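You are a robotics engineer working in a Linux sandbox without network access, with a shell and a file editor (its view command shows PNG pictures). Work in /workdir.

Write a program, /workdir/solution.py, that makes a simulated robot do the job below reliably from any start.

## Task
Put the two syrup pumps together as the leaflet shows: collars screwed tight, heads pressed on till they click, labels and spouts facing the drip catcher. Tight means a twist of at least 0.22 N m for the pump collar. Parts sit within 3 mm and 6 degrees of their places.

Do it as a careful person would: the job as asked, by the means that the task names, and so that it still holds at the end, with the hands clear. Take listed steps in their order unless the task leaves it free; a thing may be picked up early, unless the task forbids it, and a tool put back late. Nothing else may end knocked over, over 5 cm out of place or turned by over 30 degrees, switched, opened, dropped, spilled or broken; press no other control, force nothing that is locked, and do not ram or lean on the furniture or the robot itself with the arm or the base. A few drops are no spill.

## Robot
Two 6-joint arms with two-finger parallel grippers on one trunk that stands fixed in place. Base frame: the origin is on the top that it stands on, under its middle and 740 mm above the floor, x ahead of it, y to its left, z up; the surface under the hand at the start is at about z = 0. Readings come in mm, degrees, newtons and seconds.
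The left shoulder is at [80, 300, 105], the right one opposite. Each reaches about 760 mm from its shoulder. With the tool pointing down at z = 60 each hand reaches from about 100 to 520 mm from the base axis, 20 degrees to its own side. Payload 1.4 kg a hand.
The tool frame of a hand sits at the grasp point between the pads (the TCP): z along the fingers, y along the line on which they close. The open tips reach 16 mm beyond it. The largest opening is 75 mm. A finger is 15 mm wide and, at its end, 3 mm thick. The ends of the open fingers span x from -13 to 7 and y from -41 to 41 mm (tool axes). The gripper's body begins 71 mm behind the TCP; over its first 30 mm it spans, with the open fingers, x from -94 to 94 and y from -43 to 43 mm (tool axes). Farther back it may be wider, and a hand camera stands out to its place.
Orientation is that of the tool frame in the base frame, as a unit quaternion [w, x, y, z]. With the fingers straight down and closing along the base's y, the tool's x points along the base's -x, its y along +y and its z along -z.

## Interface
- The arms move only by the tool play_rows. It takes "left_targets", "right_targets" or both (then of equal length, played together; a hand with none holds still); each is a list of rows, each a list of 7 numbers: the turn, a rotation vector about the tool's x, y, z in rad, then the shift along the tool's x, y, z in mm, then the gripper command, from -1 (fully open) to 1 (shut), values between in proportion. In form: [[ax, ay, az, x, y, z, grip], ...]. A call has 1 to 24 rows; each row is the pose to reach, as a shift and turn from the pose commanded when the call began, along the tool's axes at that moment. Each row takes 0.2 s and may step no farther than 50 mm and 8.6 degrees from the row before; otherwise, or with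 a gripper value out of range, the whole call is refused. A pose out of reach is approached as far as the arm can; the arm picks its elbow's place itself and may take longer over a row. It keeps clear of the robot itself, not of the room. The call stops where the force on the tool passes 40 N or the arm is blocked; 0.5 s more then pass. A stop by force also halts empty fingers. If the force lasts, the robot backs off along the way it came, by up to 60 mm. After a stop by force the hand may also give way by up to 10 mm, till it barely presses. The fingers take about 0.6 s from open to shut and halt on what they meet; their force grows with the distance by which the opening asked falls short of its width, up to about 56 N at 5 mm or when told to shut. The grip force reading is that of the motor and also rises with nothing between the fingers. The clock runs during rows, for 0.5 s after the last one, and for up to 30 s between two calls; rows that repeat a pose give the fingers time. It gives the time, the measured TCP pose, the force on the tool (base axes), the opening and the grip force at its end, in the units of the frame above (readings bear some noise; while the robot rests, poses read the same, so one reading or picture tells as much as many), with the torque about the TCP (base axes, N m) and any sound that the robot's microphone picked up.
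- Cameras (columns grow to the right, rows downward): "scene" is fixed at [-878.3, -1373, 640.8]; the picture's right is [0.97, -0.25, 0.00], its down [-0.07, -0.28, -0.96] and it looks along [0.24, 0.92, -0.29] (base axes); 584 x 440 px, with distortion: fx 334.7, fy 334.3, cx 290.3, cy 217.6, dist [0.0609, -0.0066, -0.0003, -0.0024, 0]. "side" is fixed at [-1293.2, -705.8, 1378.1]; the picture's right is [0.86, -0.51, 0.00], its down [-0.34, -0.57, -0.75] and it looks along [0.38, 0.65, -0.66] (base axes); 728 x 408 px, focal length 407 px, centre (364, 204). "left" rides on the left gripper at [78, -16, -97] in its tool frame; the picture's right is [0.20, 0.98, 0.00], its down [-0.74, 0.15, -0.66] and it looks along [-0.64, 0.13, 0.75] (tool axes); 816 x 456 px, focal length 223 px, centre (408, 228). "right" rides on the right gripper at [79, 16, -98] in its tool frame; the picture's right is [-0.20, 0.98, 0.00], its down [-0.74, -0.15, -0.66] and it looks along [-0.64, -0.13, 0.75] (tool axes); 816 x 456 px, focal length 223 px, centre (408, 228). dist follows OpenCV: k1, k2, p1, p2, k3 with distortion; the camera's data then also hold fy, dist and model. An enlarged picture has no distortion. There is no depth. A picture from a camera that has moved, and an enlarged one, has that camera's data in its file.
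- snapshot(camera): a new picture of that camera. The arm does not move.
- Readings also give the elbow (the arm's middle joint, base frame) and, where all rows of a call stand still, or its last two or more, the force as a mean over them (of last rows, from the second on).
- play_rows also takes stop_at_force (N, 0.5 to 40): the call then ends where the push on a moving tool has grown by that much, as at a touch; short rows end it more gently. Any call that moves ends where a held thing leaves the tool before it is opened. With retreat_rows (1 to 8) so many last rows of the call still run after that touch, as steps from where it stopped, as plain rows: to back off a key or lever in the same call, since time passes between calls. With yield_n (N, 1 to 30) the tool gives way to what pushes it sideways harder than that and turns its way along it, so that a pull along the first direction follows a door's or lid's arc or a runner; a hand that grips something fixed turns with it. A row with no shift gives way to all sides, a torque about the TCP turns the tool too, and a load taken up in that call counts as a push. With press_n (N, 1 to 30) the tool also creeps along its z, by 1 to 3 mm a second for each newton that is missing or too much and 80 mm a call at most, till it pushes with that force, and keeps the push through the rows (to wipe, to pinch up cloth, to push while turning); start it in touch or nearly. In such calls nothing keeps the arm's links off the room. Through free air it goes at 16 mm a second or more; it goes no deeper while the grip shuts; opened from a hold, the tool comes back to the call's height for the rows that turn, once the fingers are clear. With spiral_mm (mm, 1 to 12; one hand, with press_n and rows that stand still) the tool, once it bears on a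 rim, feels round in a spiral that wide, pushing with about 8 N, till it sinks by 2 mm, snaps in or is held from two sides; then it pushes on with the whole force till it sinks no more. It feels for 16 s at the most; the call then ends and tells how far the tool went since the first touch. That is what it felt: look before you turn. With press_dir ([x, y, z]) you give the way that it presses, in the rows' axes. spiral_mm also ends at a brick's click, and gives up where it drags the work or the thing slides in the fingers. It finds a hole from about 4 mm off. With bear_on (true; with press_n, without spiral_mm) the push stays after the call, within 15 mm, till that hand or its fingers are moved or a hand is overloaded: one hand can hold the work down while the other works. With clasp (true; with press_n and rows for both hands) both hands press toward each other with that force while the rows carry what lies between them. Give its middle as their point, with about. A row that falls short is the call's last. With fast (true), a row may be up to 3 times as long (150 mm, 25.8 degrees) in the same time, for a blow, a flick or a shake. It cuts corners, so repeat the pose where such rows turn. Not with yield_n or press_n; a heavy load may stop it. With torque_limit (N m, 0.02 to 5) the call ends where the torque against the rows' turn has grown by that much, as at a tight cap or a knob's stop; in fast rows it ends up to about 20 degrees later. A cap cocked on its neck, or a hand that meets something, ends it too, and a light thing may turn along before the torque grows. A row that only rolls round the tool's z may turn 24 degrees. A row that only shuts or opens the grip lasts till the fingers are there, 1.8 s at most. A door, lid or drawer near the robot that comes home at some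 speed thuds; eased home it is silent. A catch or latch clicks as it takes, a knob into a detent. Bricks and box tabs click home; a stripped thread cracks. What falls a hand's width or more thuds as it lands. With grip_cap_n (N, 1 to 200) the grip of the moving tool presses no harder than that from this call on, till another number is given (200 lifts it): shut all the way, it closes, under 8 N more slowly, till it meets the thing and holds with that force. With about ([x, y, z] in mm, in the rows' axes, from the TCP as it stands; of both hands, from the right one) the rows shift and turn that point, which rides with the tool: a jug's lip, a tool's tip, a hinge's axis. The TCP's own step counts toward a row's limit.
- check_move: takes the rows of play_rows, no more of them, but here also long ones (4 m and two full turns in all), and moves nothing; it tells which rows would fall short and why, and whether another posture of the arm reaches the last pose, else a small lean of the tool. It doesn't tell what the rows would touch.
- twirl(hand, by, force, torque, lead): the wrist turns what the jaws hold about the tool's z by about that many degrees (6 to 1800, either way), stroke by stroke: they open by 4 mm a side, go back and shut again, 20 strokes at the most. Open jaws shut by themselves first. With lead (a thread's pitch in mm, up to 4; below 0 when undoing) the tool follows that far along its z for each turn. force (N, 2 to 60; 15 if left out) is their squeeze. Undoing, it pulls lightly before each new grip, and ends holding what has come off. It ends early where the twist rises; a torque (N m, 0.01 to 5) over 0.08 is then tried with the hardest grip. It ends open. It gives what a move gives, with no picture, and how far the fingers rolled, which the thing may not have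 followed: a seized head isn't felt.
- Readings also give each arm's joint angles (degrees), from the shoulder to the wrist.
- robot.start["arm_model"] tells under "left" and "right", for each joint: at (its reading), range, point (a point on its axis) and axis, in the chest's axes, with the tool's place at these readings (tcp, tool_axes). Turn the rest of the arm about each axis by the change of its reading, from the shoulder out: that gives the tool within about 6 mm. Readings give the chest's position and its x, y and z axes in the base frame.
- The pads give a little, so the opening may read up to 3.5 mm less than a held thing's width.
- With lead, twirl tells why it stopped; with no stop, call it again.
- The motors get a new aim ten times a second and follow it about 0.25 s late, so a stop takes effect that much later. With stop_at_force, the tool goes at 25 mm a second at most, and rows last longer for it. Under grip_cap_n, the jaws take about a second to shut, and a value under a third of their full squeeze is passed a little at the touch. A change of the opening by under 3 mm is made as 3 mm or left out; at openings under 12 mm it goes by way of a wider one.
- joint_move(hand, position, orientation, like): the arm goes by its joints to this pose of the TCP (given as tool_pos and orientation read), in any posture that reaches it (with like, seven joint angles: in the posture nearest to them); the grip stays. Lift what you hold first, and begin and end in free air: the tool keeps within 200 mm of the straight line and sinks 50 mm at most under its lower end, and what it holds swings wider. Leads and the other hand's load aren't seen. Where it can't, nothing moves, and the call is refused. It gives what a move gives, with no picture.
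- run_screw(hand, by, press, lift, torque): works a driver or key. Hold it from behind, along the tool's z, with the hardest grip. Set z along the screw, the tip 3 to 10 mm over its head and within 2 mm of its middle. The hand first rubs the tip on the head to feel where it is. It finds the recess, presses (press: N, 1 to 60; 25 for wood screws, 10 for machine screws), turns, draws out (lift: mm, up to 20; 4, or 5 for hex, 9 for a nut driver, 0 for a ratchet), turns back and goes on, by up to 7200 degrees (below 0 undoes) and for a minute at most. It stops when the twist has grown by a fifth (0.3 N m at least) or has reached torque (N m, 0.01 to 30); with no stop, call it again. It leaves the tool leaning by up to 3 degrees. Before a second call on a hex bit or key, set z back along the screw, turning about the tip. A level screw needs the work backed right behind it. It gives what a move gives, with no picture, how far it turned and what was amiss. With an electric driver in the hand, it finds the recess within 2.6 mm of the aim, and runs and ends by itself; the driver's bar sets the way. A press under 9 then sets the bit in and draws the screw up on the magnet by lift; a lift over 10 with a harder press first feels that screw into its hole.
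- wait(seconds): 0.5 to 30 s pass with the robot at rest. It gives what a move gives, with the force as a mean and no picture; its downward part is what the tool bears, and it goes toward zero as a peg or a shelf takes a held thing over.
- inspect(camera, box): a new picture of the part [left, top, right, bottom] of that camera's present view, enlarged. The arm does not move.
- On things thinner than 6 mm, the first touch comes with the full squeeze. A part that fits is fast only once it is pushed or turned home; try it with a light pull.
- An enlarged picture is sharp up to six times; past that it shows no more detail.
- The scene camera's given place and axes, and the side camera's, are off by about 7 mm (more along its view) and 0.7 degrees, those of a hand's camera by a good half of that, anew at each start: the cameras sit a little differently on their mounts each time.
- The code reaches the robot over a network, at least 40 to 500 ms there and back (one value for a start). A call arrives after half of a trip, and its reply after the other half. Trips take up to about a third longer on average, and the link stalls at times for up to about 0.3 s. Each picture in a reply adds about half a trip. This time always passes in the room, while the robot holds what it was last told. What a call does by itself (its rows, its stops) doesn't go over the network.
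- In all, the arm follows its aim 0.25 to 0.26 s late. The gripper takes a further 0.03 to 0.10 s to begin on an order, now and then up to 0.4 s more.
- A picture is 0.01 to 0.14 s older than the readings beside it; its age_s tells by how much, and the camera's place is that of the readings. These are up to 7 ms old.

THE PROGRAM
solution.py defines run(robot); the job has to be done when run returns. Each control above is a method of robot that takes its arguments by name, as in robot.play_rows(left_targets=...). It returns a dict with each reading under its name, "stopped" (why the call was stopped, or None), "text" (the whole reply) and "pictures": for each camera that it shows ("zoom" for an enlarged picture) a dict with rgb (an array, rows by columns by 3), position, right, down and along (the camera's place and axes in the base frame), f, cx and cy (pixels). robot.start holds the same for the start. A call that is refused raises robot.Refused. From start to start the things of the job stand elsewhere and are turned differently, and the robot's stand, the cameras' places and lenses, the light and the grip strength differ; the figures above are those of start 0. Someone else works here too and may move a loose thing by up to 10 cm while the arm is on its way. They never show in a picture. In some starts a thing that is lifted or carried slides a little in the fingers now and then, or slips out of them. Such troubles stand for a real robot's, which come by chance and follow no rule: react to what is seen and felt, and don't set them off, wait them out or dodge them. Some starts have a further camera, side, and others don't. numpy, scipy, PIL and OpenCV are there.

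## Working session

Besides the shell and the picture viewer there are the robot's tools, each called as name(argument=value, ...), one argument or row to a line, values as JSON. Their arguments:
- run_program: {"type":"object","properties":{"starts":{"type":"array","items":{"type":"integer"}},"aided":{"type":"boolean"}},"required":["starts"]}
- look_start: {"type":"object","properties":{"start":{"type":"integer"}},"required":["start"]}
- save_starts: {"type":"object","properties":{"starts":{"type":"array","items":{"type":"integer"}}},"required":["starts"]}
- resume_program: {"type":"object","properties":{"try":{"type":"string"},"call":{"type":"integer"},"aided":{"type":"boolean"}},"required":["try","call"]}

Start 0 reads:
time: 0.0
left_tool_pos: [393.1, 297.6, 112.1]
left_orientation: [-0.014, -0.001, 1.0, 0.001]
left_wrist_force: [-0.4, -0.4, -0.2]
left_wrist_torque: [0.0, -0.03, 0.0]
left_opening: 75.1
left_finger_force: 0.0
left_joint angles: [0.4, 25.0, 0.0, 77.2, 79.4, 90.1, 0.5]
left_elbow: [191.8, 299.0, 344.0]
right_tool_pos: [397.2, -296.8, 128.2]
right_orientation: [0.0, 0.0, 1.0, 0.002]
right_wrist_force: [0.2, -0.6, 0.9]
right_wrist_torque: [0.04, 0.01, -0.02]
right_opening: 75.1
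right_finger_force: 0.1
right_joint angles: [0.4, 24.7, 0.0, 73.7, 81.6, 89.8, 0.4]
right_elbow: [190.1, -298.9, 344.8]
chest position: [0.1, 0.1, 104.9]
chest axes: [[1.0, 0.0, 0.0], [0.0, 1.0, 0.0], [0.0, 0.0, 1.0]]
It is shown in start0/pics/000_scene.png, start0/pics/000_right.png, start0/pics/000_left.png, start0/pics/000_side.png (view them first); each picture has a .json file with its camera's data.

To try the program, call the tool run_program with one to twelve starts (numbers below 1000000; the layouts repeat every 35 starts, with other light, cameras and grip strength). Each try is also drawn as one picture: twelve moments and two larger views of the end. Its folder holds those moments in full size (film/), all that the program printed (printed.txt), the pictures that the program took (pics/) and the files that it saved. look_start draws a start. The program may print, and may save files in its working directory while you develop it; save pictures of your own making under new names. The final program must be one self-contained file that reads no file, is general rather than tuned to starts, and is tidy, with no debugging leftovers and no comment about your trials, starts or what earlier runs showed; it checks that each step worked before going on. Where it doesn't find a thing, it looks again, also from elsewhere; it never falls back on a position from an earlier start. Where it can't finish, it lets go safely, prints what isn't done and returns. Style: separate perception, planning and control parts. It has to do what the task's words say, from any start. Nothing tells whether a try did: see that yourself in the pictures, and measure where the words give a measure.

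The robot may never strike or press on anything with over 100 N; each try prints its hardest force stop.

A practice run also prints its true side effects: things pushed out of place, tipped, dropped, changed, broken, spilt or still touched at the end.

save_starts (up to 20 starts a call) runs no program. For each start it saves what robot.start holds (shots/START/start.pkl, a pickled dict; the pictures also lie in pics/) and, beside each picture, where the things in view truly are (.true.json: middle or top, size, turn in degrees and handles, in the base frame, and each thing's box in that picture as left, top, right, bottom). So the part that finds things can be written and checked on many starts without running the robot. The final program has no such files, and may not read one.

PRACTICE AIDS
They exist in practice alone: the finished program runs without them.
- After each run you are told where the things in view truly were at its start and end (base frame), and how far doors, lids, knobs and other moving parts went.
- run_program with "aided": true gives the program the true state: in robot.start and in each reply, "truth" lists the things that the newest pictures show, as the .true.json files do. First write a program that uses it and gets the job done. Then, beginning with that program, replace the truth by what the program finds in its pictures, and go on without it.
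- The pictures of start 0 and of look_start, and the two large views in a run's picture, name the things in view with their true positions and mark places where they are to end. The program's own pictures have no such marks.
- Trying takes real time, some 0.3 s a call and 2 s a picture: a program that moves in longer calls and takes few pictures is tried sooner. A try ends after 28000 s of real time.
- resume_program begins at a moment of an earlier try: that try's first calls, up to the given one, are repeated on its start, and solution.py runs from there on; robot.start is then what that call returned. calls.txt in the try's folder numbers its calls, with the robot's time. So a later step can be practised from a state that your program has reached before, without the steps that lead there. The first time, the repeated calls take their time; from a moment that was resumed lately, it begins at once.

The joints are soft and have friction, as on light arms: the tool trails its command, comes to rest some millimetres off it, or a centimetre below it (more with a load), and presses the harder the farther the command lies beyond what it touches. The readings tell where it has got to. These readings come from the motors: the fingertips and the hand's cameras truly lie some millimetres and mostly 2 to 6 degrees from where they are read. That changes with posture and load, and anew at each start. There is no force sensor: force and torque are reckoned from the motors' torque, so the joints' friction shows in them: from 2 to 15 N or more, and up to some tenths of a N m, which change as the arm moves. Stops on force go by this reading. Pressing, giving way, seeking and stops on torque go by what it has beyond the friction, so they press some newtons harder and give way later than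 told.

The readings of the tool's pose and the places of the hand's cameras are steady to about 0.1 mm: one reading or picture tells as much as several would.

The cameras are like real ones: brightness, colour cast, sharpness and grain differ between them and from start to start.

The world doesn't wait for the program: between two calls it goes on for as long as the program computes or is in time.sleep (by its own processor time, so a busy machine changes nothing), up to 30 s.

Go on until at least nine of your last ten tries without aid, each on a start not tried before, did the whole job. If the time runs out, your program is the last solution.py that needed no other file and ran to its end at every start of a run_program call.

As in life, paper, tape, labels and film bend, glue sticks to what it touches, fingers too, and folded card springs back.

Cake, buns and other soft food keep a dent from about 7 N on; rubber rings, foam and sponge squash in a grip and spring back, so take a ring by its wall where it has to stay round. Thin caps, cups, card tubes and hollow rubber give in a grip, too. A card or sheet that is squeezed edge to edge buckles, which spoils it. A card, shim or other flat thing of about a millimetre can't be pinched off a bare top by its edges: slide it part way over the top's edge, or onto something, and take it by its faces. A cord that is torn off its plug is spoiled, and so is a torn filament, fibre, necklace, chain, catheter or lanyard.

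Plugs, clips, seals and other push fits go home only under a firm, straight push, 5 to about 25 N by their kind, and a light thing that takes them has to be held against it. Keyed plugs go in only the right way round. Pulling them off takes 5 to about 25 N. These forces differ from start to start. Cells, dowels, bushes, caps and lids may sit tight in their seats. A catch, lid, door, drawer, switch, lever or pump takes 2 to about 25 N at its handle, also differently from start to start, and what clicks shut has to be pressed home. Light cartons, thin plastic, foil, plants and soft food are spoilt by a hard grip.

```bash
cd /workdir; ls -laR . | head -50; cat start0/pics/*.json; nproc; free -g; python3 -c "import cv2, scipy, numpy; print(cv2.__version__, scipy.__version__, numpy.__version__)"; pip list 2>/dev/null
```

```text
.:
total 16
drwxr-xr-x  4 agent agent 4096 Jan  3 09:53 .
drwxr-xr-x 22 root  root  4096 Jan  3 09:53 ..
drwxr-xr-x  2 agent agent 4096 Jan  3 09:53 pics
drwxr-xr-x  3 agent agent 4096 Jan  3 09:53 start0

./pics:
total 8
drwxr-xr-x 2 agent agent 4096 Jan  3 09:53 .
drwxr-xr-x 4 agent agent 4096 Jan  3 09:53 ..

./start0:
total 12
drwxr-xr-x 3 agent agent 4096 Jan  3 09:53 .
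drwxr-xr-x 4 agent agent 4096 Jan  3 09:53 ..
drwxr-xr-x 2 agent agent 4096 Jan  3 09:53 pics

./start0/pics:
total 2028
drwxr-xr-x 2 agent agent   4096 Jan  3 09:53 .
drwxr-xr-x 3 agent agent   4096 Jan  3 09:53 ..
-rw-r--r-- 1 agent agent    191 Jan  1  1970 000_left.json
-rw-r--r-- 1 agent agent 528666 Jan  1  1970 000_left.png
-rw-r--r-- 1 agent agent    196 Jan  1  1970 000_right.json
-rw-r--r-- 1 agent agent 521371 Jan  1  1970 000_right.png
-rw-r--r-- 1 agent agent    277 Jan  1  1970 000_scene.json
-rw-r--r-- 1 agent agent 405314 Jan  1  1970 000_scene.png
-rw-r--r-- 1 agent agent    199 Jan  1  1970 000_side.json
-rw-r--r-- 1 agent agent 589416 Jan  1  1970 000_side.png
{"position": [318.0, 281.8, 210.7], "right": [-0.2041, 0.979, 0.0074], "down": [0.7567, 0.1529, 0.6355], "along": [0.621, 0.1353, -0.772], "f": 223.0, "cx": 408.0, "cy": 228.0, "age_s": 0.11}{"position": [319.0, -279.5, 227.2], "right": [0.2029, 0.9792, 0.0045], "down": [0.7387, -0.1561, 0.6557], "along": [0.6428, -0.1298, -0.755], "f": 223.0, "cx": 408.0, "cy": 228.0, "age_s": 0.126}{"position": [-878.3, -1373.0, 640.8], "right": [0.967, -0.2546, 0.0], "down": [-0.0744, -0.2826, -0.9563], "along": [0.2435, 0.9248, -0.2923], "f": 334.7, "cx": 290.3, "cy": 217.6, "fy": 334.3, "dist": [0.0609, -0.0066, -0.0003, -0.0024, 0], "model": "radial", "age_s": 0.122}{"position": [-1293.2, -705.8, 1378.1], "right": [0.8615, -0.5077, 0.0], "down": [-0.3362, -0.5704, -0.7494], "along": [0.3805, 0.6456, -0.6621], "f": 406.7, "cx": 364.0, "cy": 204.0, "age_s": 0.125}2
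               total        used        free      shared  buff/cache   available
Mem:               3           0           3           0           0           3
Swap:              0           0           0
4.12.0 1.16.1 2.3.5
```

View /workdir/start0/pics/000_scene.png

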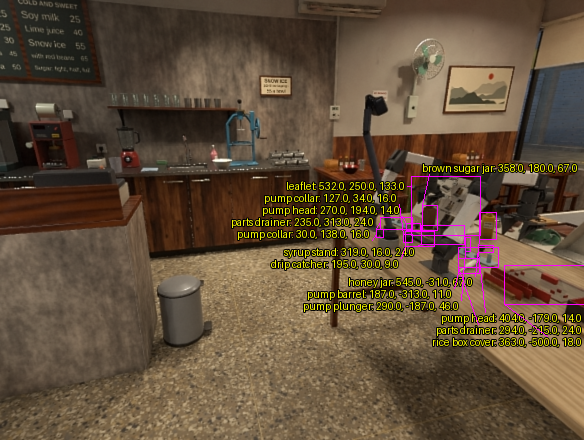

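View /workdir/start0/pics/000_right.png

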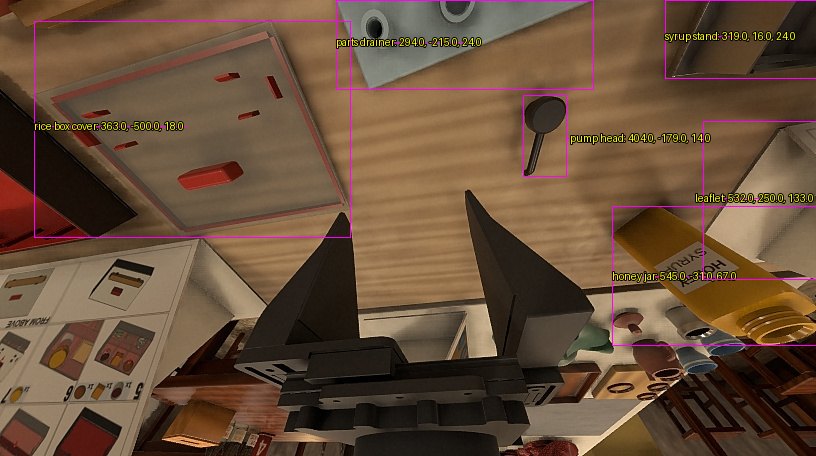

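View /workdir/start0/pics/000_left.png

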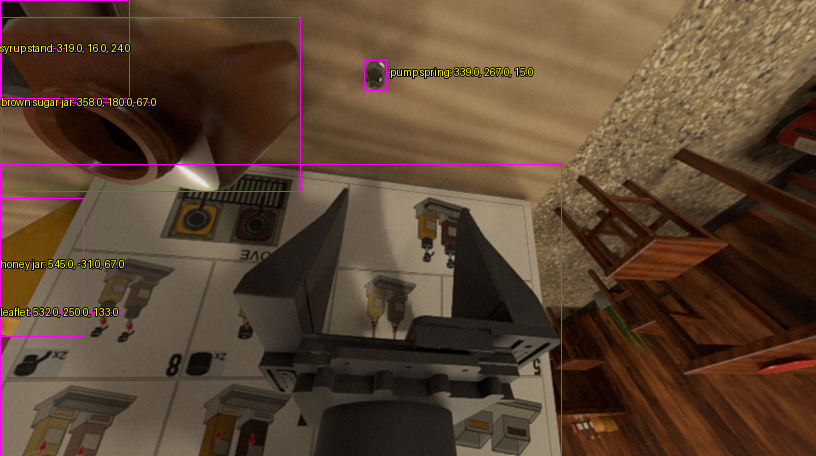

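View /workdir/start0/pics/000_side.png

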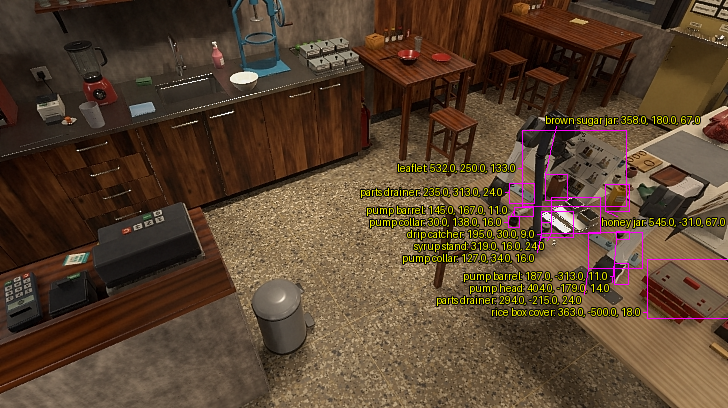

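save_starts(
  starts=[0,1,2,3,4,5,6,7,8,9,10,11,12,13,14,15,16,17,18,19],
)

```text
shots/0: start.pkl, pics/000_scene.true.json, pics/000_right.true.json, pics/000_left.true.json, pics/000_side.true.json
shots/1: start.pkl, pics/000_scene.true.json, pics/000_right.true.json, pics/000_left.true.json, pics/000_side.true.json
shots/2: start.pkl, pics/000_scene.true.json, pics/000_right.true.json, pics/000_left.true.json, pics/000_side.true.json
shots/3: start.pkl, pics/000_scene.true.json, pics/000_right.true.json, pics/000_left.true.json, pics/000_side.true.json
shots/4: start.pkl, pics/000_scene.true.json, pics/000_right.true.json, pics/000_left.true.json, pics/000_side.true.json
shots/5: start.pkl, pics/000_scene.true.json, pics/000_right.true.json, pics/000_left.true.json, pics/000_side.true.json
shots/6: start.pkl, pics/000_scene.true.json, pics/000_right.true.json, pics/000_left.true.json, pics/000_side.true.json
shots/7: start.pkl, pics/000_scene.true.json, pics/000_right.true.json, pics/000_left.true.json, pics/000_side.true.json
shots/8: start.pkl, pics/000_scene.true.json, pics/000_right.true.json, pics/000_left.true.json, pics/000_side.true.json
shots/9: start.pkl, pics/000_scene.true.json, pics/000_right.true.json, pics/000_left.true.json, pics/000_side.true.json
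shots/10: start.pkl, pics/000_scene.true.json, pics/000_right.true.json, pics/000_left.true.json, pics/000_side.true.json
shots/11: start.pkl, pics/000_scene.true.json, pics/000_right.true.json, pics/000_left.true.json, pics/000_side.true.json
shots/12: start.pkl, pics/000_scene.true.json, pics/000_right.true.json, pics/000_left.true.json, pics/000_side.true.json
shots/13: start.pkl, pics/000_scene.true.json, pics/000_right.true.json, pics/000_left.true.json, pics/000_side.true.json
shots/14: start.pkl, pics/000_scene.true.json, pics/000_right.true.json, pics/000_left.true.json, pics/000_side.true.json
shots/15: start.pkl, pics/000_scene.true.json, pics/000_right.true.json, pics/000_left.true.json, pics/000_side.true.json
shots/16: start.pkl, pics/000_scene.true.json, pics/000_right.true.json, pics/000_left.true.json, pics/000_side.true.json
shots/17: start.pkl, pics/000_scene.true.json, pics/000_right.true.json, pics/000_left.true.json, pics/000_side.true.json
shots/18: start.pkl, pics/000_scene.true.json, pics/000_right.true.json, pics/000_left.true.json, pics/000_side.true.json
shots/19: start.pkl, pics/000_scene.true.json, pics/000_right.true.json, pics/000_left.true.json, pics/000_side.true.json
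```

look_start(
  start=1,
)

```text
time: 0.0
left_tool_pos: [396.9, 296.4, 125.5]
left_orientation: [-0.008, 0.0, 1.0, -0.003]
left_wrist_force: [-1.2, -0.2, -0.3]
left_wrist_torque: [-0.01, -0.01, 0.01]
left_opening: 74.9
left_finger_force: 0.0
left_joint angles: [0.4, 25.4, 0.0, 73.5, 82.0, 89.7, 0.4]
left_elbow: [192.9, 299.0, 344.1]
right_tool_pos: [396.1, -296.7, 121.5]
right_orientation: [-0.014, 0.001, 1.0, 0.002]
right_wrist_force: [0.6, -0.1, 0.0]
right_wrist_torque: [0.03, 0.01, 0.02]
right_opening: 74.9
right_finger_force: 0.1
right_joint angles: [0.4, 25.9, 0.0, 73.7, 82.0, 89.8, 0.4]
right_elbow: [195.0, -299.0, 342.0]
chest position: [-0.1, -0.0, 105.0]
chest axes: [[1.0, 0.0, 0.0], [0.0, 1.0, 0.0], [0.0, 0.0, 1.0]]
pictures: runs/002_start1/pics/000_scene.png, runs/002_start1/pics/000_right.png, runs/002_start1/pics/000_left.png, runs/002_start1/pics/000_side.png
```

```bash
cd /workdir; for f in shots/0/pics/*.true.json; do echo $f; cat $f; echo; done; python3 -c "
import pickle
d=pickle.load(open('shots/0/start.pkl','rb'))
for k,v in d.items():
    if k=='pictures':
        for c,p in v.items(): print(c,{a:(b if a!='rgb' else b.shape) for a,b in p.items()})
    else: print(repr(k),repr(v))
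"
```

```text
shots/0/pics/000_left.true.json
{"time_s": 0.0, "things": [{"name": "syrup stand", "centre": [319.0, 16.0, 24.0], "size": [176.0, 132.0, 48.0], "yaw": -95.0, "tilt": 0, "foot_top_z": [0.0, 48.0], "box": [0, 0, 129, 98]}, {"name": "drip catcher", "centre": [195.0, 30.0, 9.0], "size": [160.0, 54.0, 17.0], "yaw": -90.0, "tilt": 0, "foot_top_z": [0.0, 17.0]}, {"name": "brown sugar jar", "centre": [358.0, 180.0, 67.0], "size": [56.0, 56.0, 134.0], "yaw": 85.0, "tilt": 0, "foot_top_z": [0.0, 134.0], "box": [1, 17, 300, 191]}, {"name": "pump barrel", "centre": [145.0, 167.0, 11.0], "size": [32.0, 32.0, 133.0], "yaw": -90.0, "tilt": 85, "foot_top_z": [-14.0, 36.0]}, {"name": "pump spring", "centre": [339.0, 267.0, 15.0], "size": [14.0, 14.0, 30.0], "yaw": 7.0, "tilt": 0, "foot_top_z": [0.0, 30.0], "box": [364, 60, 386, 90]}, {"name": "honey jar", "centre": [545.0, -31.0, 67.0], "size": [56.0, 56.0, 134.0], "yaw": -38.0, "tilt": 0, "foot_top_z": [0.0, 134.0], "box": [0, 198, 83, 336]}, {"name": "pump barrel", "centre": [187.0, -313.0, 11.0], "size": [32.0, 32.0, 133.0], "yaw": 109.0, "tilt": 85, "foot_top_z": [-14.0, 36.0]}, {"name": "pump plunger", "centre": [290.0, -187.0, 46.0], "size": [16.0, 16.0, 75.0], "yaw": -83.0, "tilt": 0, "foot_top_z": [8.0, 83.0]}, {"name": "pump collar", "centre": [30.0, 138.0, 16.0], "size": [42.0, 42.0, 31.0], "yaw": 128.0, "tilt": 0, "foot_top_z": [0.0, 31.0]}, {"name": "pump head", "centre": [270.0, 194.0, 14.0], "size": [28.0, 72.0, 27.0], "yaw": -111.0, "tilt": 0, "foot_top_z": [0.0, 27.0]}, {"name": "pump collar", "centre": [127.0, 34.0, 16.0], "size": [42.0, 42.0, 31.0], "yaw": -169.0, "tilt": 0, "foot_top_z": [0.0, 31.0]}, {"name": "pump head", "centre": [404.0, -179.0, 14.0], "size": [28.0, 72.0, 27.0], "yaw": 84.0, "tilt":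 0, "foot_top_z": [0.0, 27.0]}, {"name": "leaflet", "centre": [532.0, 250.0, 133.0], "size": [420.0, 193.0, 265.0], "yaw": -89.0, "tilt": 0, "foot_top_z": [0.0, 265.0], "box": [0, 164, 561, 456]}, {"name": "parts drainer", "centre": [294.0, -215.0, 24.0], "size": [220.0, 60.0, 48.0], "yaw": -83.0, "tilt": 0, "foot_top_z": [0.0, 48.0]}, {"name": "parts drainer", "centre": [235.0, 313.0, 24.0], "size": [220.0, 60.0, 48.0], "yaw": -84.0, "tilt": 0, "foot_top_z": [0.0, 48.0]}, {"name": "rice box cover", "centre": [363.0, -500.0, 18.0], "size": [245.0, 170.0, 35.0], "yaw": -90.0, "tilt": 0, "foot_top_z": [0.0, 35.0]}]}
shots/0/pics/000_right.true.json
{"time_s": 0.0, "things": [{"name": "syrup stand", "centre": [319.0, 16.0, 24.0], "size": [176.0, 132.0, 48.0], "yaw": -95.0, "tilt": 0, "foot_top_z": [0.0, 48.0], "box": [665, 0, 816, 78]}, {"name": "drip catcher", "centre": [195.0, 30.0, 9.0], "size": [160.0, 54.0, 17.0], "yaw": -90.0, "tilt": 0, "foot_top_z": [0.0, 17.0]}, {"name": "brown sugar jar", "centre": [358.0, 180.0, 67.0], "size": [56.0, 56.0, 134.0], "yaw": 85.0, "tilt": 0, "foot_top_z": [0.0, 134.0]}, {"name": "pump barrel", "centre": [145.0, 167.0, 11.0], "size": [32.0, 32.0, 133.0], "yaw": -90.0, "tilt": 85, "foot_top_z": [-14.0, 36.0]}, {"name": "pump spring", "centre": [339.0, 267.0, 15.0], "size": [14.0, 14.0, 30.0], "yaw": 7.0, "tilt": 0, "foot_top_z": [0.0, 30.0]}, {"name": "honey jar", "centre": [545.0, -31.0, 67.0], "size": [56.0, 56.0, 134.0], "yaw": -38.0, "tilt": 0, "foot_top_z": [0.0, 134.0], "box": [612, 206, 816, 345]}, {"name": "pump barrel", "centre": [187.0, -313.0, 11.0], "size": [32.0, 32.0, 133.0], "yaw": 109.0, "tilt": 85, "foot_top_z": [-14.0, 36.0]}, {"name": "pump plunger", "centre": [290.0, -187.0, 46.0], "size": [16.0, 16.0, 75.0], "yaw":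 -83.0, "tilt": 0, "foot_top_z": [8.0, 83.0]}, {"name": "pump collar", "centre": [30.0, 138.0, 16.0], "size": [42.0, 42.0, 31.0], "yaw": 128.0, "tilt": 0, "foot_top_z": [0.0, 31.0]}, {"name": "pump head", "centre": [270.0, 194.0, 14.0], "size": [28.0, 72.0, 27.0], "yaw": -111.0, "tilt": 0, "foot_top_z": [0.0, 27.0]}, {"name": "pump collar", "centre": [127.0, 34.0, 16.0], "size": [42.0, 42.0, 31.0], "yaw": -169.0, "tilt": 0, "foot_top_z": [0.0, 31.0]}, {"name": "pump head", "centre": [404.0, -179.0, 14.0], "size": [28.0, 72.0, 27.0], "yaw": 84.0, "tilt": 0, "foot_top_z": [0.0, 27.0], "box": [523, 95, 566, 176]}, {"name": "leaflet", "centre": [532.0, 250.0, 133.0], "size": [420.0, 193.0, 265.0], "yaw": -89.0, "tilt": 0, "foot_top_z": [0.0, 265.0], "box": [703, 121, 816, 279]}, {"name": "parts drainer", "centre": [294.0, -215.0, 24.0], "size": [220.0, 60.0, 48.0], "yaw": -83.0, "tilt": 0, "foot_top_z": [0.0, 48.0], "box": [336, 0, 593, 89]}, {"name": "parts drainer", "centre": [235.0, 313.0, 24.0], "size": [220.0, 60.0, 48.0], "yaw": -84.0, "tilt": 0, "foot_top_z": [0.0, 48.0]}, {"name": "rice box cover", "centre": [363.0, -500.0, 18.0], "size": [245.0, 170.0, 35.0], "yaw": -90.0, "tilt": 0, "foot_top_z": [0.0, 35.0], "box": [34, 21, 350, 237]}]}
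shots/0/pics/000_scene.true.json
{"time_s": 0.0, "things": [{"name": "syrup stand", "centre": [319.0, 16.0, 24.0], "size": [176.0, 132.0, 48.0], "yaw": -95.0, "tilt": 0, "foot_top_z": [0.0, 48.0], "box": [421, 225, 464, 244]}, {"name": "drip catcher", "centre": [195.0, 30.0, 9.0], "size": [160.0, 54.0, 17.0], "yaw": -90.0, "tilt": 0, "foot_top_z": [0.0, 17.0], "box": [405, 231, 434, 246]}, {"name": "brown sugar jar", "centre": [358.0, 180.0, 67.0], "size": [56.0, 56.0, 134.0], "yaw": 85.0, "tilt": 0, "foot_top_z": [0.0, 134.0], "box": [422, 205, 437, 230]}, {"name": "pump barrel", "centre": [145.0, 167.0, 11.0], "size": [32.0, 32.0, 133.0], "yaw": -90.0, "tilt": 85, "foot_top_z": [-14.0, 36.0]}, {"name": "pump spring", "centre": [339.0, 267.0, 15.0], "size": [14.0, 14.0, 30.0], "yaw": 7.0, "tilt": 0, "foot_top_z": [0.0, 30.0]}, {"name": "honey jar", "centre": [545.0, -31.0, 67.0], "size": [56.0, 56.0, 134.0], "yaw": -38.0, "tilt": 0, "foot_top_z": [0.0, 134.0], "box": [479, 212, 496, 239]}, {"name": "pump barrel", "centre": [187.0, -313.0, 11.0], "size": [32.0, 32.0, 133.0], "yaw": 109.0, "tilt": 85, "foot_top_z": [-14.0, 36.0], "box": [458, 258, 479, 273]}, {"name": "pump plunger", "centre": [290.0, -187.0, 46.0], "size": [16.0, 16.0, 75.0], "yaw": -83.0, "tilt": 0, "foot_top_z": [8.0, 83.0], "box": [465, 237, 470, 251]}, {"name": "pump collar", "centre": [30.0, 138.0, 16.0], "size": [42.0, 42.0, 31.0], "yaw": 128.0, "tilt": 0, "foot_top_z": [0.0, 31.0], "box": [376, 229, 383, 237]}, {"name": "pump head", "centre": [270.0, 194.0, 14.0], "size": [28.0, 72.0, 27.0], "yaw": -111.0, "tilt": 0, "foot_top_z": [0.0, 27.0], "box": [406, 223, 420, 230]}, {"name": "pump collar", "centre": [127.0, 34.0, 16.0], "size": [42.0, 42.0, 31.0], "yaw": -169.0, "tilt": 0, "foot_top_z": [0.0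, 31.0], "box": [403, 234, 412, 242]}, {"name": "pump head", "centre": [404.0, -179.0, 14.0], "size": [28.0, 72.0, 27.0], "yaw": 84.0, "tilt": 0, "foot_top_z": [0.0, 27.0], "box": [478, 245, 493, 252]}, {"name": "leaflet", "centre": [532.0, 250.0, 133.0], "size": [420.0, 193.0, 265.0], "yaw": -89.0, "tilt": 0, "foot_top_z": [0.0, 265.0], "box": [411, 176, 480, 235]}, {"name": "parts drainer", "centre": [294.0, -215.0, 24.0], "size": [220.0, 60.0, 48.0], "yaw": -83.0, "tilt": 0, "foot_top_z": [0.0, 48.0], "box": [458, 247, 498, 267]}, {"name": "parts drainer", "centre": [235.0, 313.0, 24.0], "size": [220.0, 60.0, 48.0], "yaw": -84.0, "tilt": 0, "foot_top_z": [0.0, 48.0], "box": [380, 217, 412, 229]}, {"name": "rice box cover", "centre": [363.0, -500.0, 18.0], "size": [245.0, 170.0, 35.0], "yaw": -90.0, "tilt": 0, "foot_top_z": [0.0, 35.0], "box": [504, 265, 591, 304]}]}
shots/0/pics/000_side.true.json
{"time_s": 0.0, "things": [{"name": "syrup stand", "centre": [319.0, 16.0, 24.0], "size": [176.0, 132.0, 48.0], "yaw": -95.0, "tilt": 0, "foot_top_z": [0.0, 48.0], "box": [551, 197, 600, 233]}, {"name": "drip catcher", "centre": [195.0, 30.0, 9.0], "size": [160.0, 54.0, 17.0], "yaw": -90.0, "tilt": 0, "foot_top_z": [0.0, 17.0], "box": [541, 211, 573, 237]}, {"name": "brown sugar jar", "centre": [358.0, 180.0, 67.0], "size": [56.0, 56.0, 134.0], "yaw": 85.0, "tilt": 0, "foot_top_z": [0.0, 134.0], "box": [545, 174, 567, 200]}, {"name": "pump barrel", "centre": [145.0, 167.0, 11.0], "size": [32.0, 32.0, 133.0], "yaw": -90.0, "tilt": 85, "foot_top_z": [-14.0, 36.0], "box": [514, 207, 533, 216]}, {"name": "pump spring", "centre": [339.0, 267.0, 15.0], "size": [14.0, 14.0, 30.0], "yaw": 7.0, "tilt": 0, "foot_top_z": [0.0, 30.0]}, {"name": "honey jar", "centre": [545.0, -31.0, 67.0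], "size": [56.0, 56.0, 134.0], "yaw": -38.0, "tilt": 0, "foot_top_z": [0.0, 134.0], "box": [605, 184, 629, 211]}, {"name": "pump barrel", "centre": [187.0, -313.0, 11.0], "size": [32.0, 32.0, 133.0], "yaw": 109.0, "tilt": 85, "foot_top_z": [-14.0, 36.0], "box": [614, 263, 628, 284]}, {"name": "pump plunger", "centre": [290.0, -187.0, 46.0], "size": [16.0, 16.0, 75.0], "yaw": -83.0, "tilt": 0, "foot_top_z": [8.0, 83.0]}, {"name": "pump collar", "centre": [30.0, 138.0, 16.0], "size": [42.0, 42.0, 31.0], "yaw": 128.0, "tilt": 0, "foot_top_z": [0.0, 31.0], "box": [508, 216, 519, 227]}, {"name": "pump head", "centre": [270.0, 194.0, 14.0], "size": [28.0, 72.0, 27.0], "yaw": -111.0, "tilt": 0, "foot_top_z": [0.0, 27.0]}, {"name": "pump collar", "centre": [127.0, 34.0, 16.0], "size": [42.0, 42.0, 31.0], "yaw": -169.0, "tilt": 0, "foot_top_z": [0.0, 31.0], "box": [541, 222, 551, 233]}, {"name": "pump head", "centre": [404.0, -179.0, 14.0], "size": [28.0, 72.0, 27.0], "yaw": 84.0, "tilt": 0, "foot_top_z": [0.0, 27.0], "box": [616, 231, 629, 239]}, {"name": "leaflet", "centre": [532.0, 250.0, 133.0], "size": [420.0, 193.0, 265.0], "yaw": -89.0, "tilt": 0, "foot_top_z": [0.0, 265.0], "box": [522, 130, 626, 206]}, {"name": "parts drainer", "centre": [294.0, -215.0, 24.0], "size": [220.0, 60.0, 48.0], "yaw": -83.0, "tilt": 0, "foot_top_z": [0.0, 48.0], "box": [588, 232, 642, 268]}, {"name": "parts drainer", "centre": [235.0, 313.0, 24.0], "size": [220.0, 60.0, 48.0], "yaw": -84.0, "tilt": 0, "foot_top_z": [0.0, 48.0], "box": [509, 183, 534, 203]}, {"name": "rice box cover", "centre": [363.0, -500.0, 18.0], "size": [245.0, 170.0, 35.0], "yaw": -90.0, "tilt": 0, "foot_top_z": [0.0, 35.0], "box": [647, 259, 728, 318]}]}
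'stopped' None
'text' 'time: 0.0\nleft_tool_pos: [393.1, 297.6, 112.1]\nleft_orientation: [-0.014, -0.001, 1.0, 0.001]\nleft_wrist_force: [-0.4, -0.4, -0.2]\nleft_wrist_torque: [0.0, -0.03, 0.0]\nleft_opening: 75.1\nleft_finger_force: 0.0\nleft_joint angles: [0.4, 25.0, 0.0, 77.2, 79.4, 90.1, 0.5]\nleft_elbow: [191.8, 299.0, 344.0]\nright_tool_pos: [397.2, -296.8, 128.2]\nright_orientation: [0.0, 0.0, 1.0, 0.002]\nright_wrist_force: [0.2, -0.6, 0.9]\nright_wrist_torque: [0.04, 0.01, -0.02]\nright_opening: 75.1\nright_finger_force: 0.1\nright_joint angles: [0.4, 24.7, 0.0, 73.7, 81.6, 89.8, 0.4]\nright_elbow: [190.1, -298.9, 344.8]\nchest position: [0.1, 0.1, 104.9]\nchest axes: [[1.0, 0.0, 0.0], [0.0, 1.0, 0.0], [0.0, 0.0, 1.0]]'
'time' 0.0
'left_tool_pos' [393.1, 297.6, 112.1]
'left_orientation' [-0.014, -0.001, 1.0, 0.001]
'left_wrist_force' [-0.4, -0.4, -0.2]
'left_wrist_torque' [0.0, -0.03, 0.0]
'left_opening' 75.1
'left_finger_force' 0.0
'left_joint angles' [0.4, 25.0, 0.0, 77.2, 79.4, 90.1, 0.5]
'left_elbow' [191.8, 299.0, 344.0]
'right_tool_pos' [397.2, -296.8, 128.2]
'right_orientation' [0.0, 0.0, 1.0, 0.002]
'right_wrist_force' [0.2, -0.6, 0.9]
'right_wrist_torque' [0.04, 0.01, -0.02]
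'right_opening' 75.1
'right_finger_force' 0.1
'right_joint angles' [0.4, 24.7, 0.0, 73.7, 81.6, 89.8, 0.4]
'right_elbow' [190.1, -298.9, 344.8]
'chest position' [0.1, 0.1, 104.9]
'chest axes' [[1.0, 0.0, 0.0], [0.0, 1.0, 0.0], [0.0, 0.0, 1.0]]
scene {'position': array([ -878.3, -1373. ,   640.8]), 'right': array([ 0.967 , -0.2546,  0.    ]), 'down': array([-0.0744, -0.2826, -0.9563]), 'along': array([ 0.2435,  0.9248, -0.2923]), 'f': 334.7, 'cx': 290.3, 'cy': 217.6, 'fy': 334.3, 'dist': array([ 0.0609, -0.0066, -0.0003, -0.0024,  0.    ]), 'model': 'radial', 'age_s': 0.122, 'rgb': (440, 584, 3)}
right {'position': array([ 319. , -279.5,  227.2]), 'right': array([0.2029, 0.9792, 0.0045]), 'down': array([ 0.7387, -0.1561,  0.6557]), 'along': array([ 0.6428, -0.1298, -0.755 ]), 'f': 223.0, 'cx': 408.0, 'cy': 228.0, 'age_s': 0.126, 'rgb': (456, 816, 3)}
left {'position': array([318. , 281.8, 210.7]), 'right': array([-0.2041,  0.979 ,  0.0074]), 'down': array([0.7567, 0.1529, 0.6355]), 'along': array([ 0.621 ,  0.1353, -0.772 ]), 'f': 223.0, 'cx': 408.0, 'cy': 228.0, 'age_s': 0.11, 'rgb': (456, 816, 3)}
side {'position': array([-1293.2,  -705.8,  1378.1]), 'right': array([ 0.8615, -0.5077,  0.    ]), 'down': array([-0.3362, -0.5704, -0.7494]), 'along': array([ 0.3805,  0.6456, -0.6621]), 'f': 406.7, 'cx': 364.0, 'cy': 204.0, 'age_s': 0.125, 'rgb': (408, 728, 3)}
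'arm_model' {'left': {'at': [0.38, 25.04, 0.0, 77.16, 79.42, 90.06, 0.47], 'range': [[-148.0, 173.0], [-88.0, 118.0], [0.0, 0.0], [2.0, 175.0], [-88.0, 88.0], [2.0, 178.0], [-118.0, 118.0]], 'point': [[60.0, 300.0, -40.9], [80.0, 299.8, 0.0], [80.0, 299.8, 0.0], [191.7, 299.1, 239.2], [443.9, 297.4, 246.1], [481.3, 297.2, 171.0], [440.8, 297.5, 136.8]], 'axis': [[0.0, 0.0, -1.0], [0.0066, 1.0, 0.0], [0.0, 0.0, 0.0], [0.0066, 1.0, 0.0], [0.0066, 1.0, 0.0], [0.9996, -0.0066, -0.0282], [0.0282, -0.0012, 0.9996]], 'slides': [False, False, False, False, False, False, False], 'tcp': [393.1, 297.6, 7.1], 'tool_axes': [[-0.9996, -0.0016, 0.0282], [-0.0016, 1.0, 0.0013], [-0.0282, 0.0012, -0.9996]]}, 'right': {'at': [0.37, 24.7, 0.0, 73.72, 81.59, 89.76, 0.36], 'range': [[-148.0, 173.0], [-88.0, 118.0], [0.0, 0.0], [2.0, 175.0], [-88.0, 88.0], [2.0, 178.0], [-118.0, 118.0]], 'point': [[60.0, -300.0, -40.9], [80.0, -299.8, 0.0], [80.0, -299.8, 0.0], [190.3, -299.1, 239.9], [441.5, -297.5, 263.4], [480.9, -297.3, 189.4], [441.4, -297.4, 154.1]], 'axis': [[0.0, 0.0, 1.0], [-0.0064, 1.0, 0.0], [0.0, 0.0, 0.0], [-0.0064, 1.0, 0.0], [-0.0064, 1.0, 0.0], [-1.0, -0.0064, 0.0002], [-0.0002, 0.0043, -1.0]], 'slides': [False, False, False, False, False, False, False], 'tcp': [397.4, -296.8, 23.1], 'tool_axes': [[-1.0, -0.0001, 0.0002], [-0.0001, 1.0, 0.0042], [-0.0002, 0.0043, -1.0]]}}
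```

```bash
cd /workdir; cat > summ.py <<'E'
import json,glob,sys
for s in sorted(int(x.split('/')[1]) for x in glob.glob('shots/*')):
    t=json.load(open(f'shots/{s}/pics/000_left.true.json'))['things']
    print('==',s)
    print('; '.join(f"{x['name'].replace('pump ','')} {[int(v) for v in x['centre']]} y{int(x['yaw'])}"+(f" t{x['tilt']}" if x['tilt'] else '') for x in t))
E
python3 summ.py
```

```text
== 0
syrup stand [319, 16, 24] y-95; drip catcher [195, 30, 9] y-90; brown sugar jar [358, 180, 67] y85; barrel [145, 167, 11] y-90 t85; spring [339, 267, 15] y7; honey jar [545, -31, 67] y-38; barrel [187, -313, 11] y109 t85; plunger [290, -187, 46] y-83; collar [30, 138, 16] y128; head [270, 194, 14] y-111; collar [127, 34, 16] y-169; head [404, -179, 14] y84; leaflet [532, 250, 133] y-89; parts drainer [294, -215, 24] y-83; parts drainer [235, 313, 24] y-84; rice box cover [363, -500, 18] y-90
== 1
syrup stand [500, -159, 24] y9; drip catcher [287, -76, 9] y170; brown sugar jar [173, 96, 67] y-126; barrel [347, 237, 14] y91 t88; spring [364, 24, 15] y170; plunger [307, 218, 46] y-85; honey jar [483, -324, 67] y110; barrel [188, -190, 11] y-50 t85; spring [370, -222, 15] y-3; collar [402, 312, 16] y72; head [205, 360, 14] y173; collar [366, -309, 16] y-176; head [399, 115, 14] y40; parts drainer [295, -270, 24] y-90; parts drainer [305, 246, 24] y-85; leaflet [561, 181, 133] y-86
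== 2
syrup stand [380, -29, 24] y-87; drip catcher [112, -49, 9] y-87; brown sugar jar [407, 130, 67] y164; barrel [278, 212, 14] y-61 t88; plunger [320, 198, 46] y-92; honey jar [503, -178, 67] y-176; barrel [208, -223, 14] y-95 t88; spring [339, -199, 15] y175; plunger [262, -271, 46] y-84; collar [434, 325, 16] y-74; head [271, 31, 14] y167; collar [626, -171, 16] y7; head [423, -320, 14] y70; parts drainer [321, 226, 24] y-92; parts drainer [264, -299, 24] y-84; leaflet [598, 156, 133] y-88
== 3
syrup stand [376, -27, 24] y-92; drip catcher [177, 72, 9] y178; brown sugar jar [164, 210, 67] y-69; barrel [376, 260, 11] y-21 t85; honey jar [543, -102, 67] y-50; barrel [125, -129, 11] y166 t85; collar [424, 123, 16] y-90; head [182, 334, 14] y121; collar [453, -173, 16] y172; head [183, -246, 14] y-93; parts drainer [310, -259, 24] y-85; parts drainer [295, 230, 24] y-90; leaflet [604, 180, 133] y-90; rice box cover [413, -550, 18] y-90; long divider [281, -550, 24] y-90; short divider [245, -550, 24] y-90
== 4
syrup stand [395, 391, 24] y-102; drip catcher [262, 420, 9] y-88; brown sugar jar [448, 537, 67] y93; barrel [144, 504, 11] y30 t85; spring [437, 649, 15] y-42; plunger [363, 590, 46] y-90; honey jar [570, 303, 67] y114; barrel [113, 2, 11] y-38 t85; plunger [306, 162, 46] y-91; collar [225, 691, 16] y-104; head [292, 733, 14] y-12; collar [485, 69, 16] y72; head [181, 207, 14] y-9; lacquer rice box [375, -435, 25] y-90; rice box cover [413, -150, 18] y-90; long divider [281, -150, 24] y-90
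== 5
syrup stand [371, 226, 24] y3; drip catcher [140, 137, 9] y-159; brown sugar jar [152, 406, 67] y-76; barrel [233, 306, 11] y-7 t85; plunger [295, 402, 46] y-90; honey jar [431, -92, 67] y-11; barrel [514, 30, 11] y88 t85; spring [355, -31, 15] y-150; plunger [295, -42, 46] y-90; collar [452, 468, 16] y87; head [162, 256, 14] y-1; collar [638, 10, 16] y83; head [144, -72, 14] y41; rice box cover [413, -350, 18] y-90; long divider [281, -350, 24] y-90; short divider [245, -350, 24] y-90
== 6
syrup stand [370, -20, 24] y-88; drip catcher [178, 14, 9] y-173; brown sugar jar [383, 164, 67] y-115; barrel [150, 139, 11] y27 t85; spring [364, 313, 15] y-163; honey jar [415, -239, 67] y6; barrel [174, -273, 11] y174 t85; spring [429, -141, 15] y38; plunger [299, -221, 46] y-92; collar [415, 307, 16] y-85; head [183, 258, 14] y-91; collar [406, -328, 16] y56; head [136, -133, 14] y-135; parts drainer [299, -248, 24] y-92; parts drainer [295, 230, 24] y-90; long divider [281, -550, 24] y-90
== 7
syrup stand [318, 121, 24] y3; drip catcher [147, 103, 9] y-108; brown sugar jar [424, 516, 67] y58; barrel [410, 394, 11] y-151 t85; spring [467, 129, 15] y-90; plunger [295, 352, 46] y-90; honey jar [374, -17, 67] y62; barrel [610, -75, 11] y-82 t85; spring [211, -114, 15] y162; plunger [283, -114, 46] y-94; collar [145, 320, 16] y12; head [175, 515, 14] y-1; collar [494, -217, 16] y145; head [257, -6, 14] y-23; rice box cover [413, -400, 18] y-90; parts drainer [295, 380, 24] y-90
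== 8
syrup stand [391, 204, 24] y-96; drip catcher [234, 172, 9] y70; brown sugar jar [389, 465, 67] y-141; barrel [175, 494, 19] y118 t93; spring [378, 379, 15] y140; plunger [225, 411, 46] y-75; honey jar [492, 2, 67] y104; barrel [341, -139, 15] y-45 t80; spring [410, 45, 15] y-160; collar [394, 563, 16] y-20; head [472, 501, 14] y-11; collar [545, -148, 16] y92; head [116, 33, 14] y116; rice box cover [413, -350, 18] y-90; parts drainer [218, 438, 24] y-75; long divider [281, -350, 24] y-90
== 9
syrup stand [408, 6, 24] y-90; drip catcher [202, -86, 9] y-1; brown sugar jar [374, 172, 67] y90; barrel [217, 44, 11] y82 t85; spring [94, 170, 15] y150; honey jar [562, -174, 67] y170; barrel [192, -258, 11] y-77 t85; spring [508, -398, 15] y-87; plunger [332, -250, 46] y-103; collar [238, 402, 16] y123; head [387, 316, 14] y109; collar [472, -225, 16] y-137; head [199, -169, 14] y-123; parts drainer [326, -278, 24] y-103; parts drainer [285, 240, 24] y-88; leaflet [608, 176, 133] y-90
== 10
syrup stand [368, 78, 24] y-87; drip catcher [134, 101, 9] y34; brown sugar jar [459, 264, 67] y-101; barrel [340, 317, 15] y-82 t80; plunger [284, 279, 46] y-88; honey jar [397, -90, 67] y12; barrel [452, -223, 11] y-28 t85; spring [459, -95, 15] y-30; collar [341, 461, 16] y-162; head [122, 404, 14] y162; collar [588, -116, 16] y105; head [136, -58, 14] y-131; parts drainer [282, 307, 24] y-88; rice box cover [413, -450, 18] y-90; parts drainer [281, -187, 24] y-91; leaflet [606, 300, 133] y-91
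== 11
syrup stand [369, 181, 24] y11; drip catcher [155, 141, 9] y2; brown sugar jar [139, 435, 67] y150; barrel [449, 542, 11] y-145 t85; plunger [310, 443, 46] y-91; honey jar [529, -146, 67] y69; barrel [572, -5, 11] y-106 t85; spring [431, -138, 15] y-73; collar [390, 521, 16] y106; head [190, 256, 14] y66; collar [144, -42, 16] y95; head [145, 57, 14] y172; rice box cover [413, -350, 18] y-90; long divider [281, -350, 24] y-90; short divider [245, -350, 24] y-90; divider stand [245, -350, 9] y-90
== 12
syrup stand [370, 101, 24] y-91; drip catcher [182, 93, 9] y-17; brown sugar jar [322, 333, 67] y-142; barrel [368, 484, 11] y75 t85; honey jar [113, -51, 67] y-162; barrel [439, -143, 11] y5 t85; plunger [242, -60, 46] y-91; collar [364, 407, 16] y-94; head [378, 230, 14] y81; collar [550, -269, 16] y48; head [117, -163, 14] y117; leaflet [551, 237, 133] y-90; rice box cover [363, -450, 18] y-90; parts drainer [213, 299, 24] y-92; long divider [231, -450, 24] y-90; short divider [195, -450, 24] y-90
== 13
syrup stand [416, 0, 24] y-90; drip catcher [250, 5, 9] y-105; brown sugar jar [417, 343, 67] y-171; barrel [350, 195, 15] y-133 t80; spring [351, 116, 15] y133; plunger [295, 202, 46] y-90; honey jar [468, -199, 67] y-9; barrel [517, -339, 17] y22 t78; spring [374, -159, 15] y102; plunger [258, -247, 46] y-79; collar [73, 139, 16] y172; head [190, 163, 14] y-104; collar [387, -300, 16] y109; head [267, -385, 22] y61; parts drainer [295, 230, 24] y-90; parts drainer [263, -275, 24] y-79
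== 14
syrup stand [403, 154, 24] y-98; drip catcher [266, 165, 9] y-87; brown sugar jar [172, 374, 67] y78; barrel [260, 446, 20] y-135 t94; spring [411, 345, 15] y71; plunger [295, 352, 46] y-90; honey jar [426, -82, 67] y-37; barrel [585, -134, 11] y-153 t85; spring [463, -13, 15] y-94; plunger [310, -99, 46] y-83; collar [428, 420, 16] y-16; head [174, 81, 14] y1; collar [109, -147, 16] y78; head [179, -10, 14] y-12; rice box cover [413, -400, 18] y-90; parts drainer [295, 380, 24] y-90
== 15
syrup stand [411, 4, 24] y-92; drip catcher [146, -89, 9] y71; brown sugar jar [395, 384, 67] y-173; barrel [393, 222, 11] y-107 t85; spring [412, 130, 15] y-178; honey jar [578, -128, 67] y-111; barrel [305, -122, 11] y-90 t85; spring [466, -185, 15] y-135; plunger [270, -260, 46] y-88; collar [442, 300, 16] y97; head [263, -7, 14] y147; collar [450, -320, 16] y180; head [416, -166, 14] y-176; parts drainer [271, -288, 24] y-88; parts drainer [229, 204, 24] y-117; leaflet [608, 170, 133] y-91
== 16
syrup stand [416, 307, 24] y-93; drip catcher [235, 249, 9] y-24; brown sugar jar [140, 433, 67] y132; barrel [112, 567, 11] y111 t85; plunger [295, 502, 46] y-90; honey jar [602, 160, 67] y144; barrel [509, -11, 11] y135 t85; plunger [269, 70, 46] y-77; collar [425, 520, 16] y17; head [434, 622, 14] y173; collar [395, 139, 16] y169; head [133, 127, 14] y-63; rice box cover [413, -250, 18] y-90; long divider [281, -250, 24] y-90; parts drainer [295, 530, 24] y-90; short divider [245, -250, 24] y-90
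== 17
syrup stand [400, 190, 24] y90; drip catcher [198, 171, 9] y15; brown sugar jar [419, 338, 67] y-117; barrel [372, 427, 11] y-98 t85; spring [463, 486, 15] y-22; plunger [207, 347, 46] y-65; honey jar [151, -116, 67] y-22; barrel [148, -6, 11] y-134 t85; spring [443, -150, 15] y-23; plunger [277, -40, 46] y-89; collar [316, 352, 16] y-53; head [320, 517, 14] y88; collar [603, 28, 16] y110; head [520, -66, 14] y175; rice box cover [413, -350, 18] y-90; long divider [281, -350, 24] y-90
== 18
syrup stand [391, 107, 24] y-97; drip catcher [218, 70, 9] y40; brown sugar jar [576, -17, 67] y-158; barrel [418, 402, 11] y36 t85; spring [281, 500, 15] y-117; plunger [295, 302, 46] y-90; honey jar [402, -63, 67] y-69; barrel [175, -369, 19] y-175 t93; spring [557, -80, 15] y121; collar [190, 243, 16] y-62; head [167, 350, 14] y4; collar [316, -148, 16] y-140; head [292, -237, 14] y43; parts drainer [295, 330, 24] y-90; rice box cover [413, -450, 18] y-90; leaflet [592, 266, 133] y-89
== 19
syrup stand [405, 106, 24] y-94; drip catcher [107, 68, 9] y102; brown sugar jar [205, 378, 67] y-157; barrel [286, 498, 11] y142 t90; spring [404, 280, 15] y-121; plunger [295, 302, 46] y-90; honey jar [377, -77, 67] y2; barrel [590, -56, 11] y179 t85; spring [357, -221, 15] y111; plunger [248, -70, 46] y-89; collar [448, 423, 16] y-47; collar [275, 59, 16] y48; head [288, 147, 14] y171; parts drainer [295, 330, 24] y-90; rice box cover [413, -450, 18] y-90; leaflet [604, 280, 133] y-90
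```

```bash
cd /workdir; python3 -c "
from PIL import Image
import glob
ims=[]
for s in range(1,9):
    a=Image.open(f'shots/{s}/pics/000_left.png').rotate(180); b=Image.open(f'shots/{s}/pics/000_right.png').rotate(180)
    ims.append((a,b))
for k in range(2):
    W=Image.new('RGB',(816*2,456*4))
    for i in range(4):
        W.paste(ims[k*4+i][0],(0,456*i)); W.paste(ims[k*4+i][1],(816,456*i))
    W.save(f'pics/m{k}.png')
"
```

```text
(no output)
```

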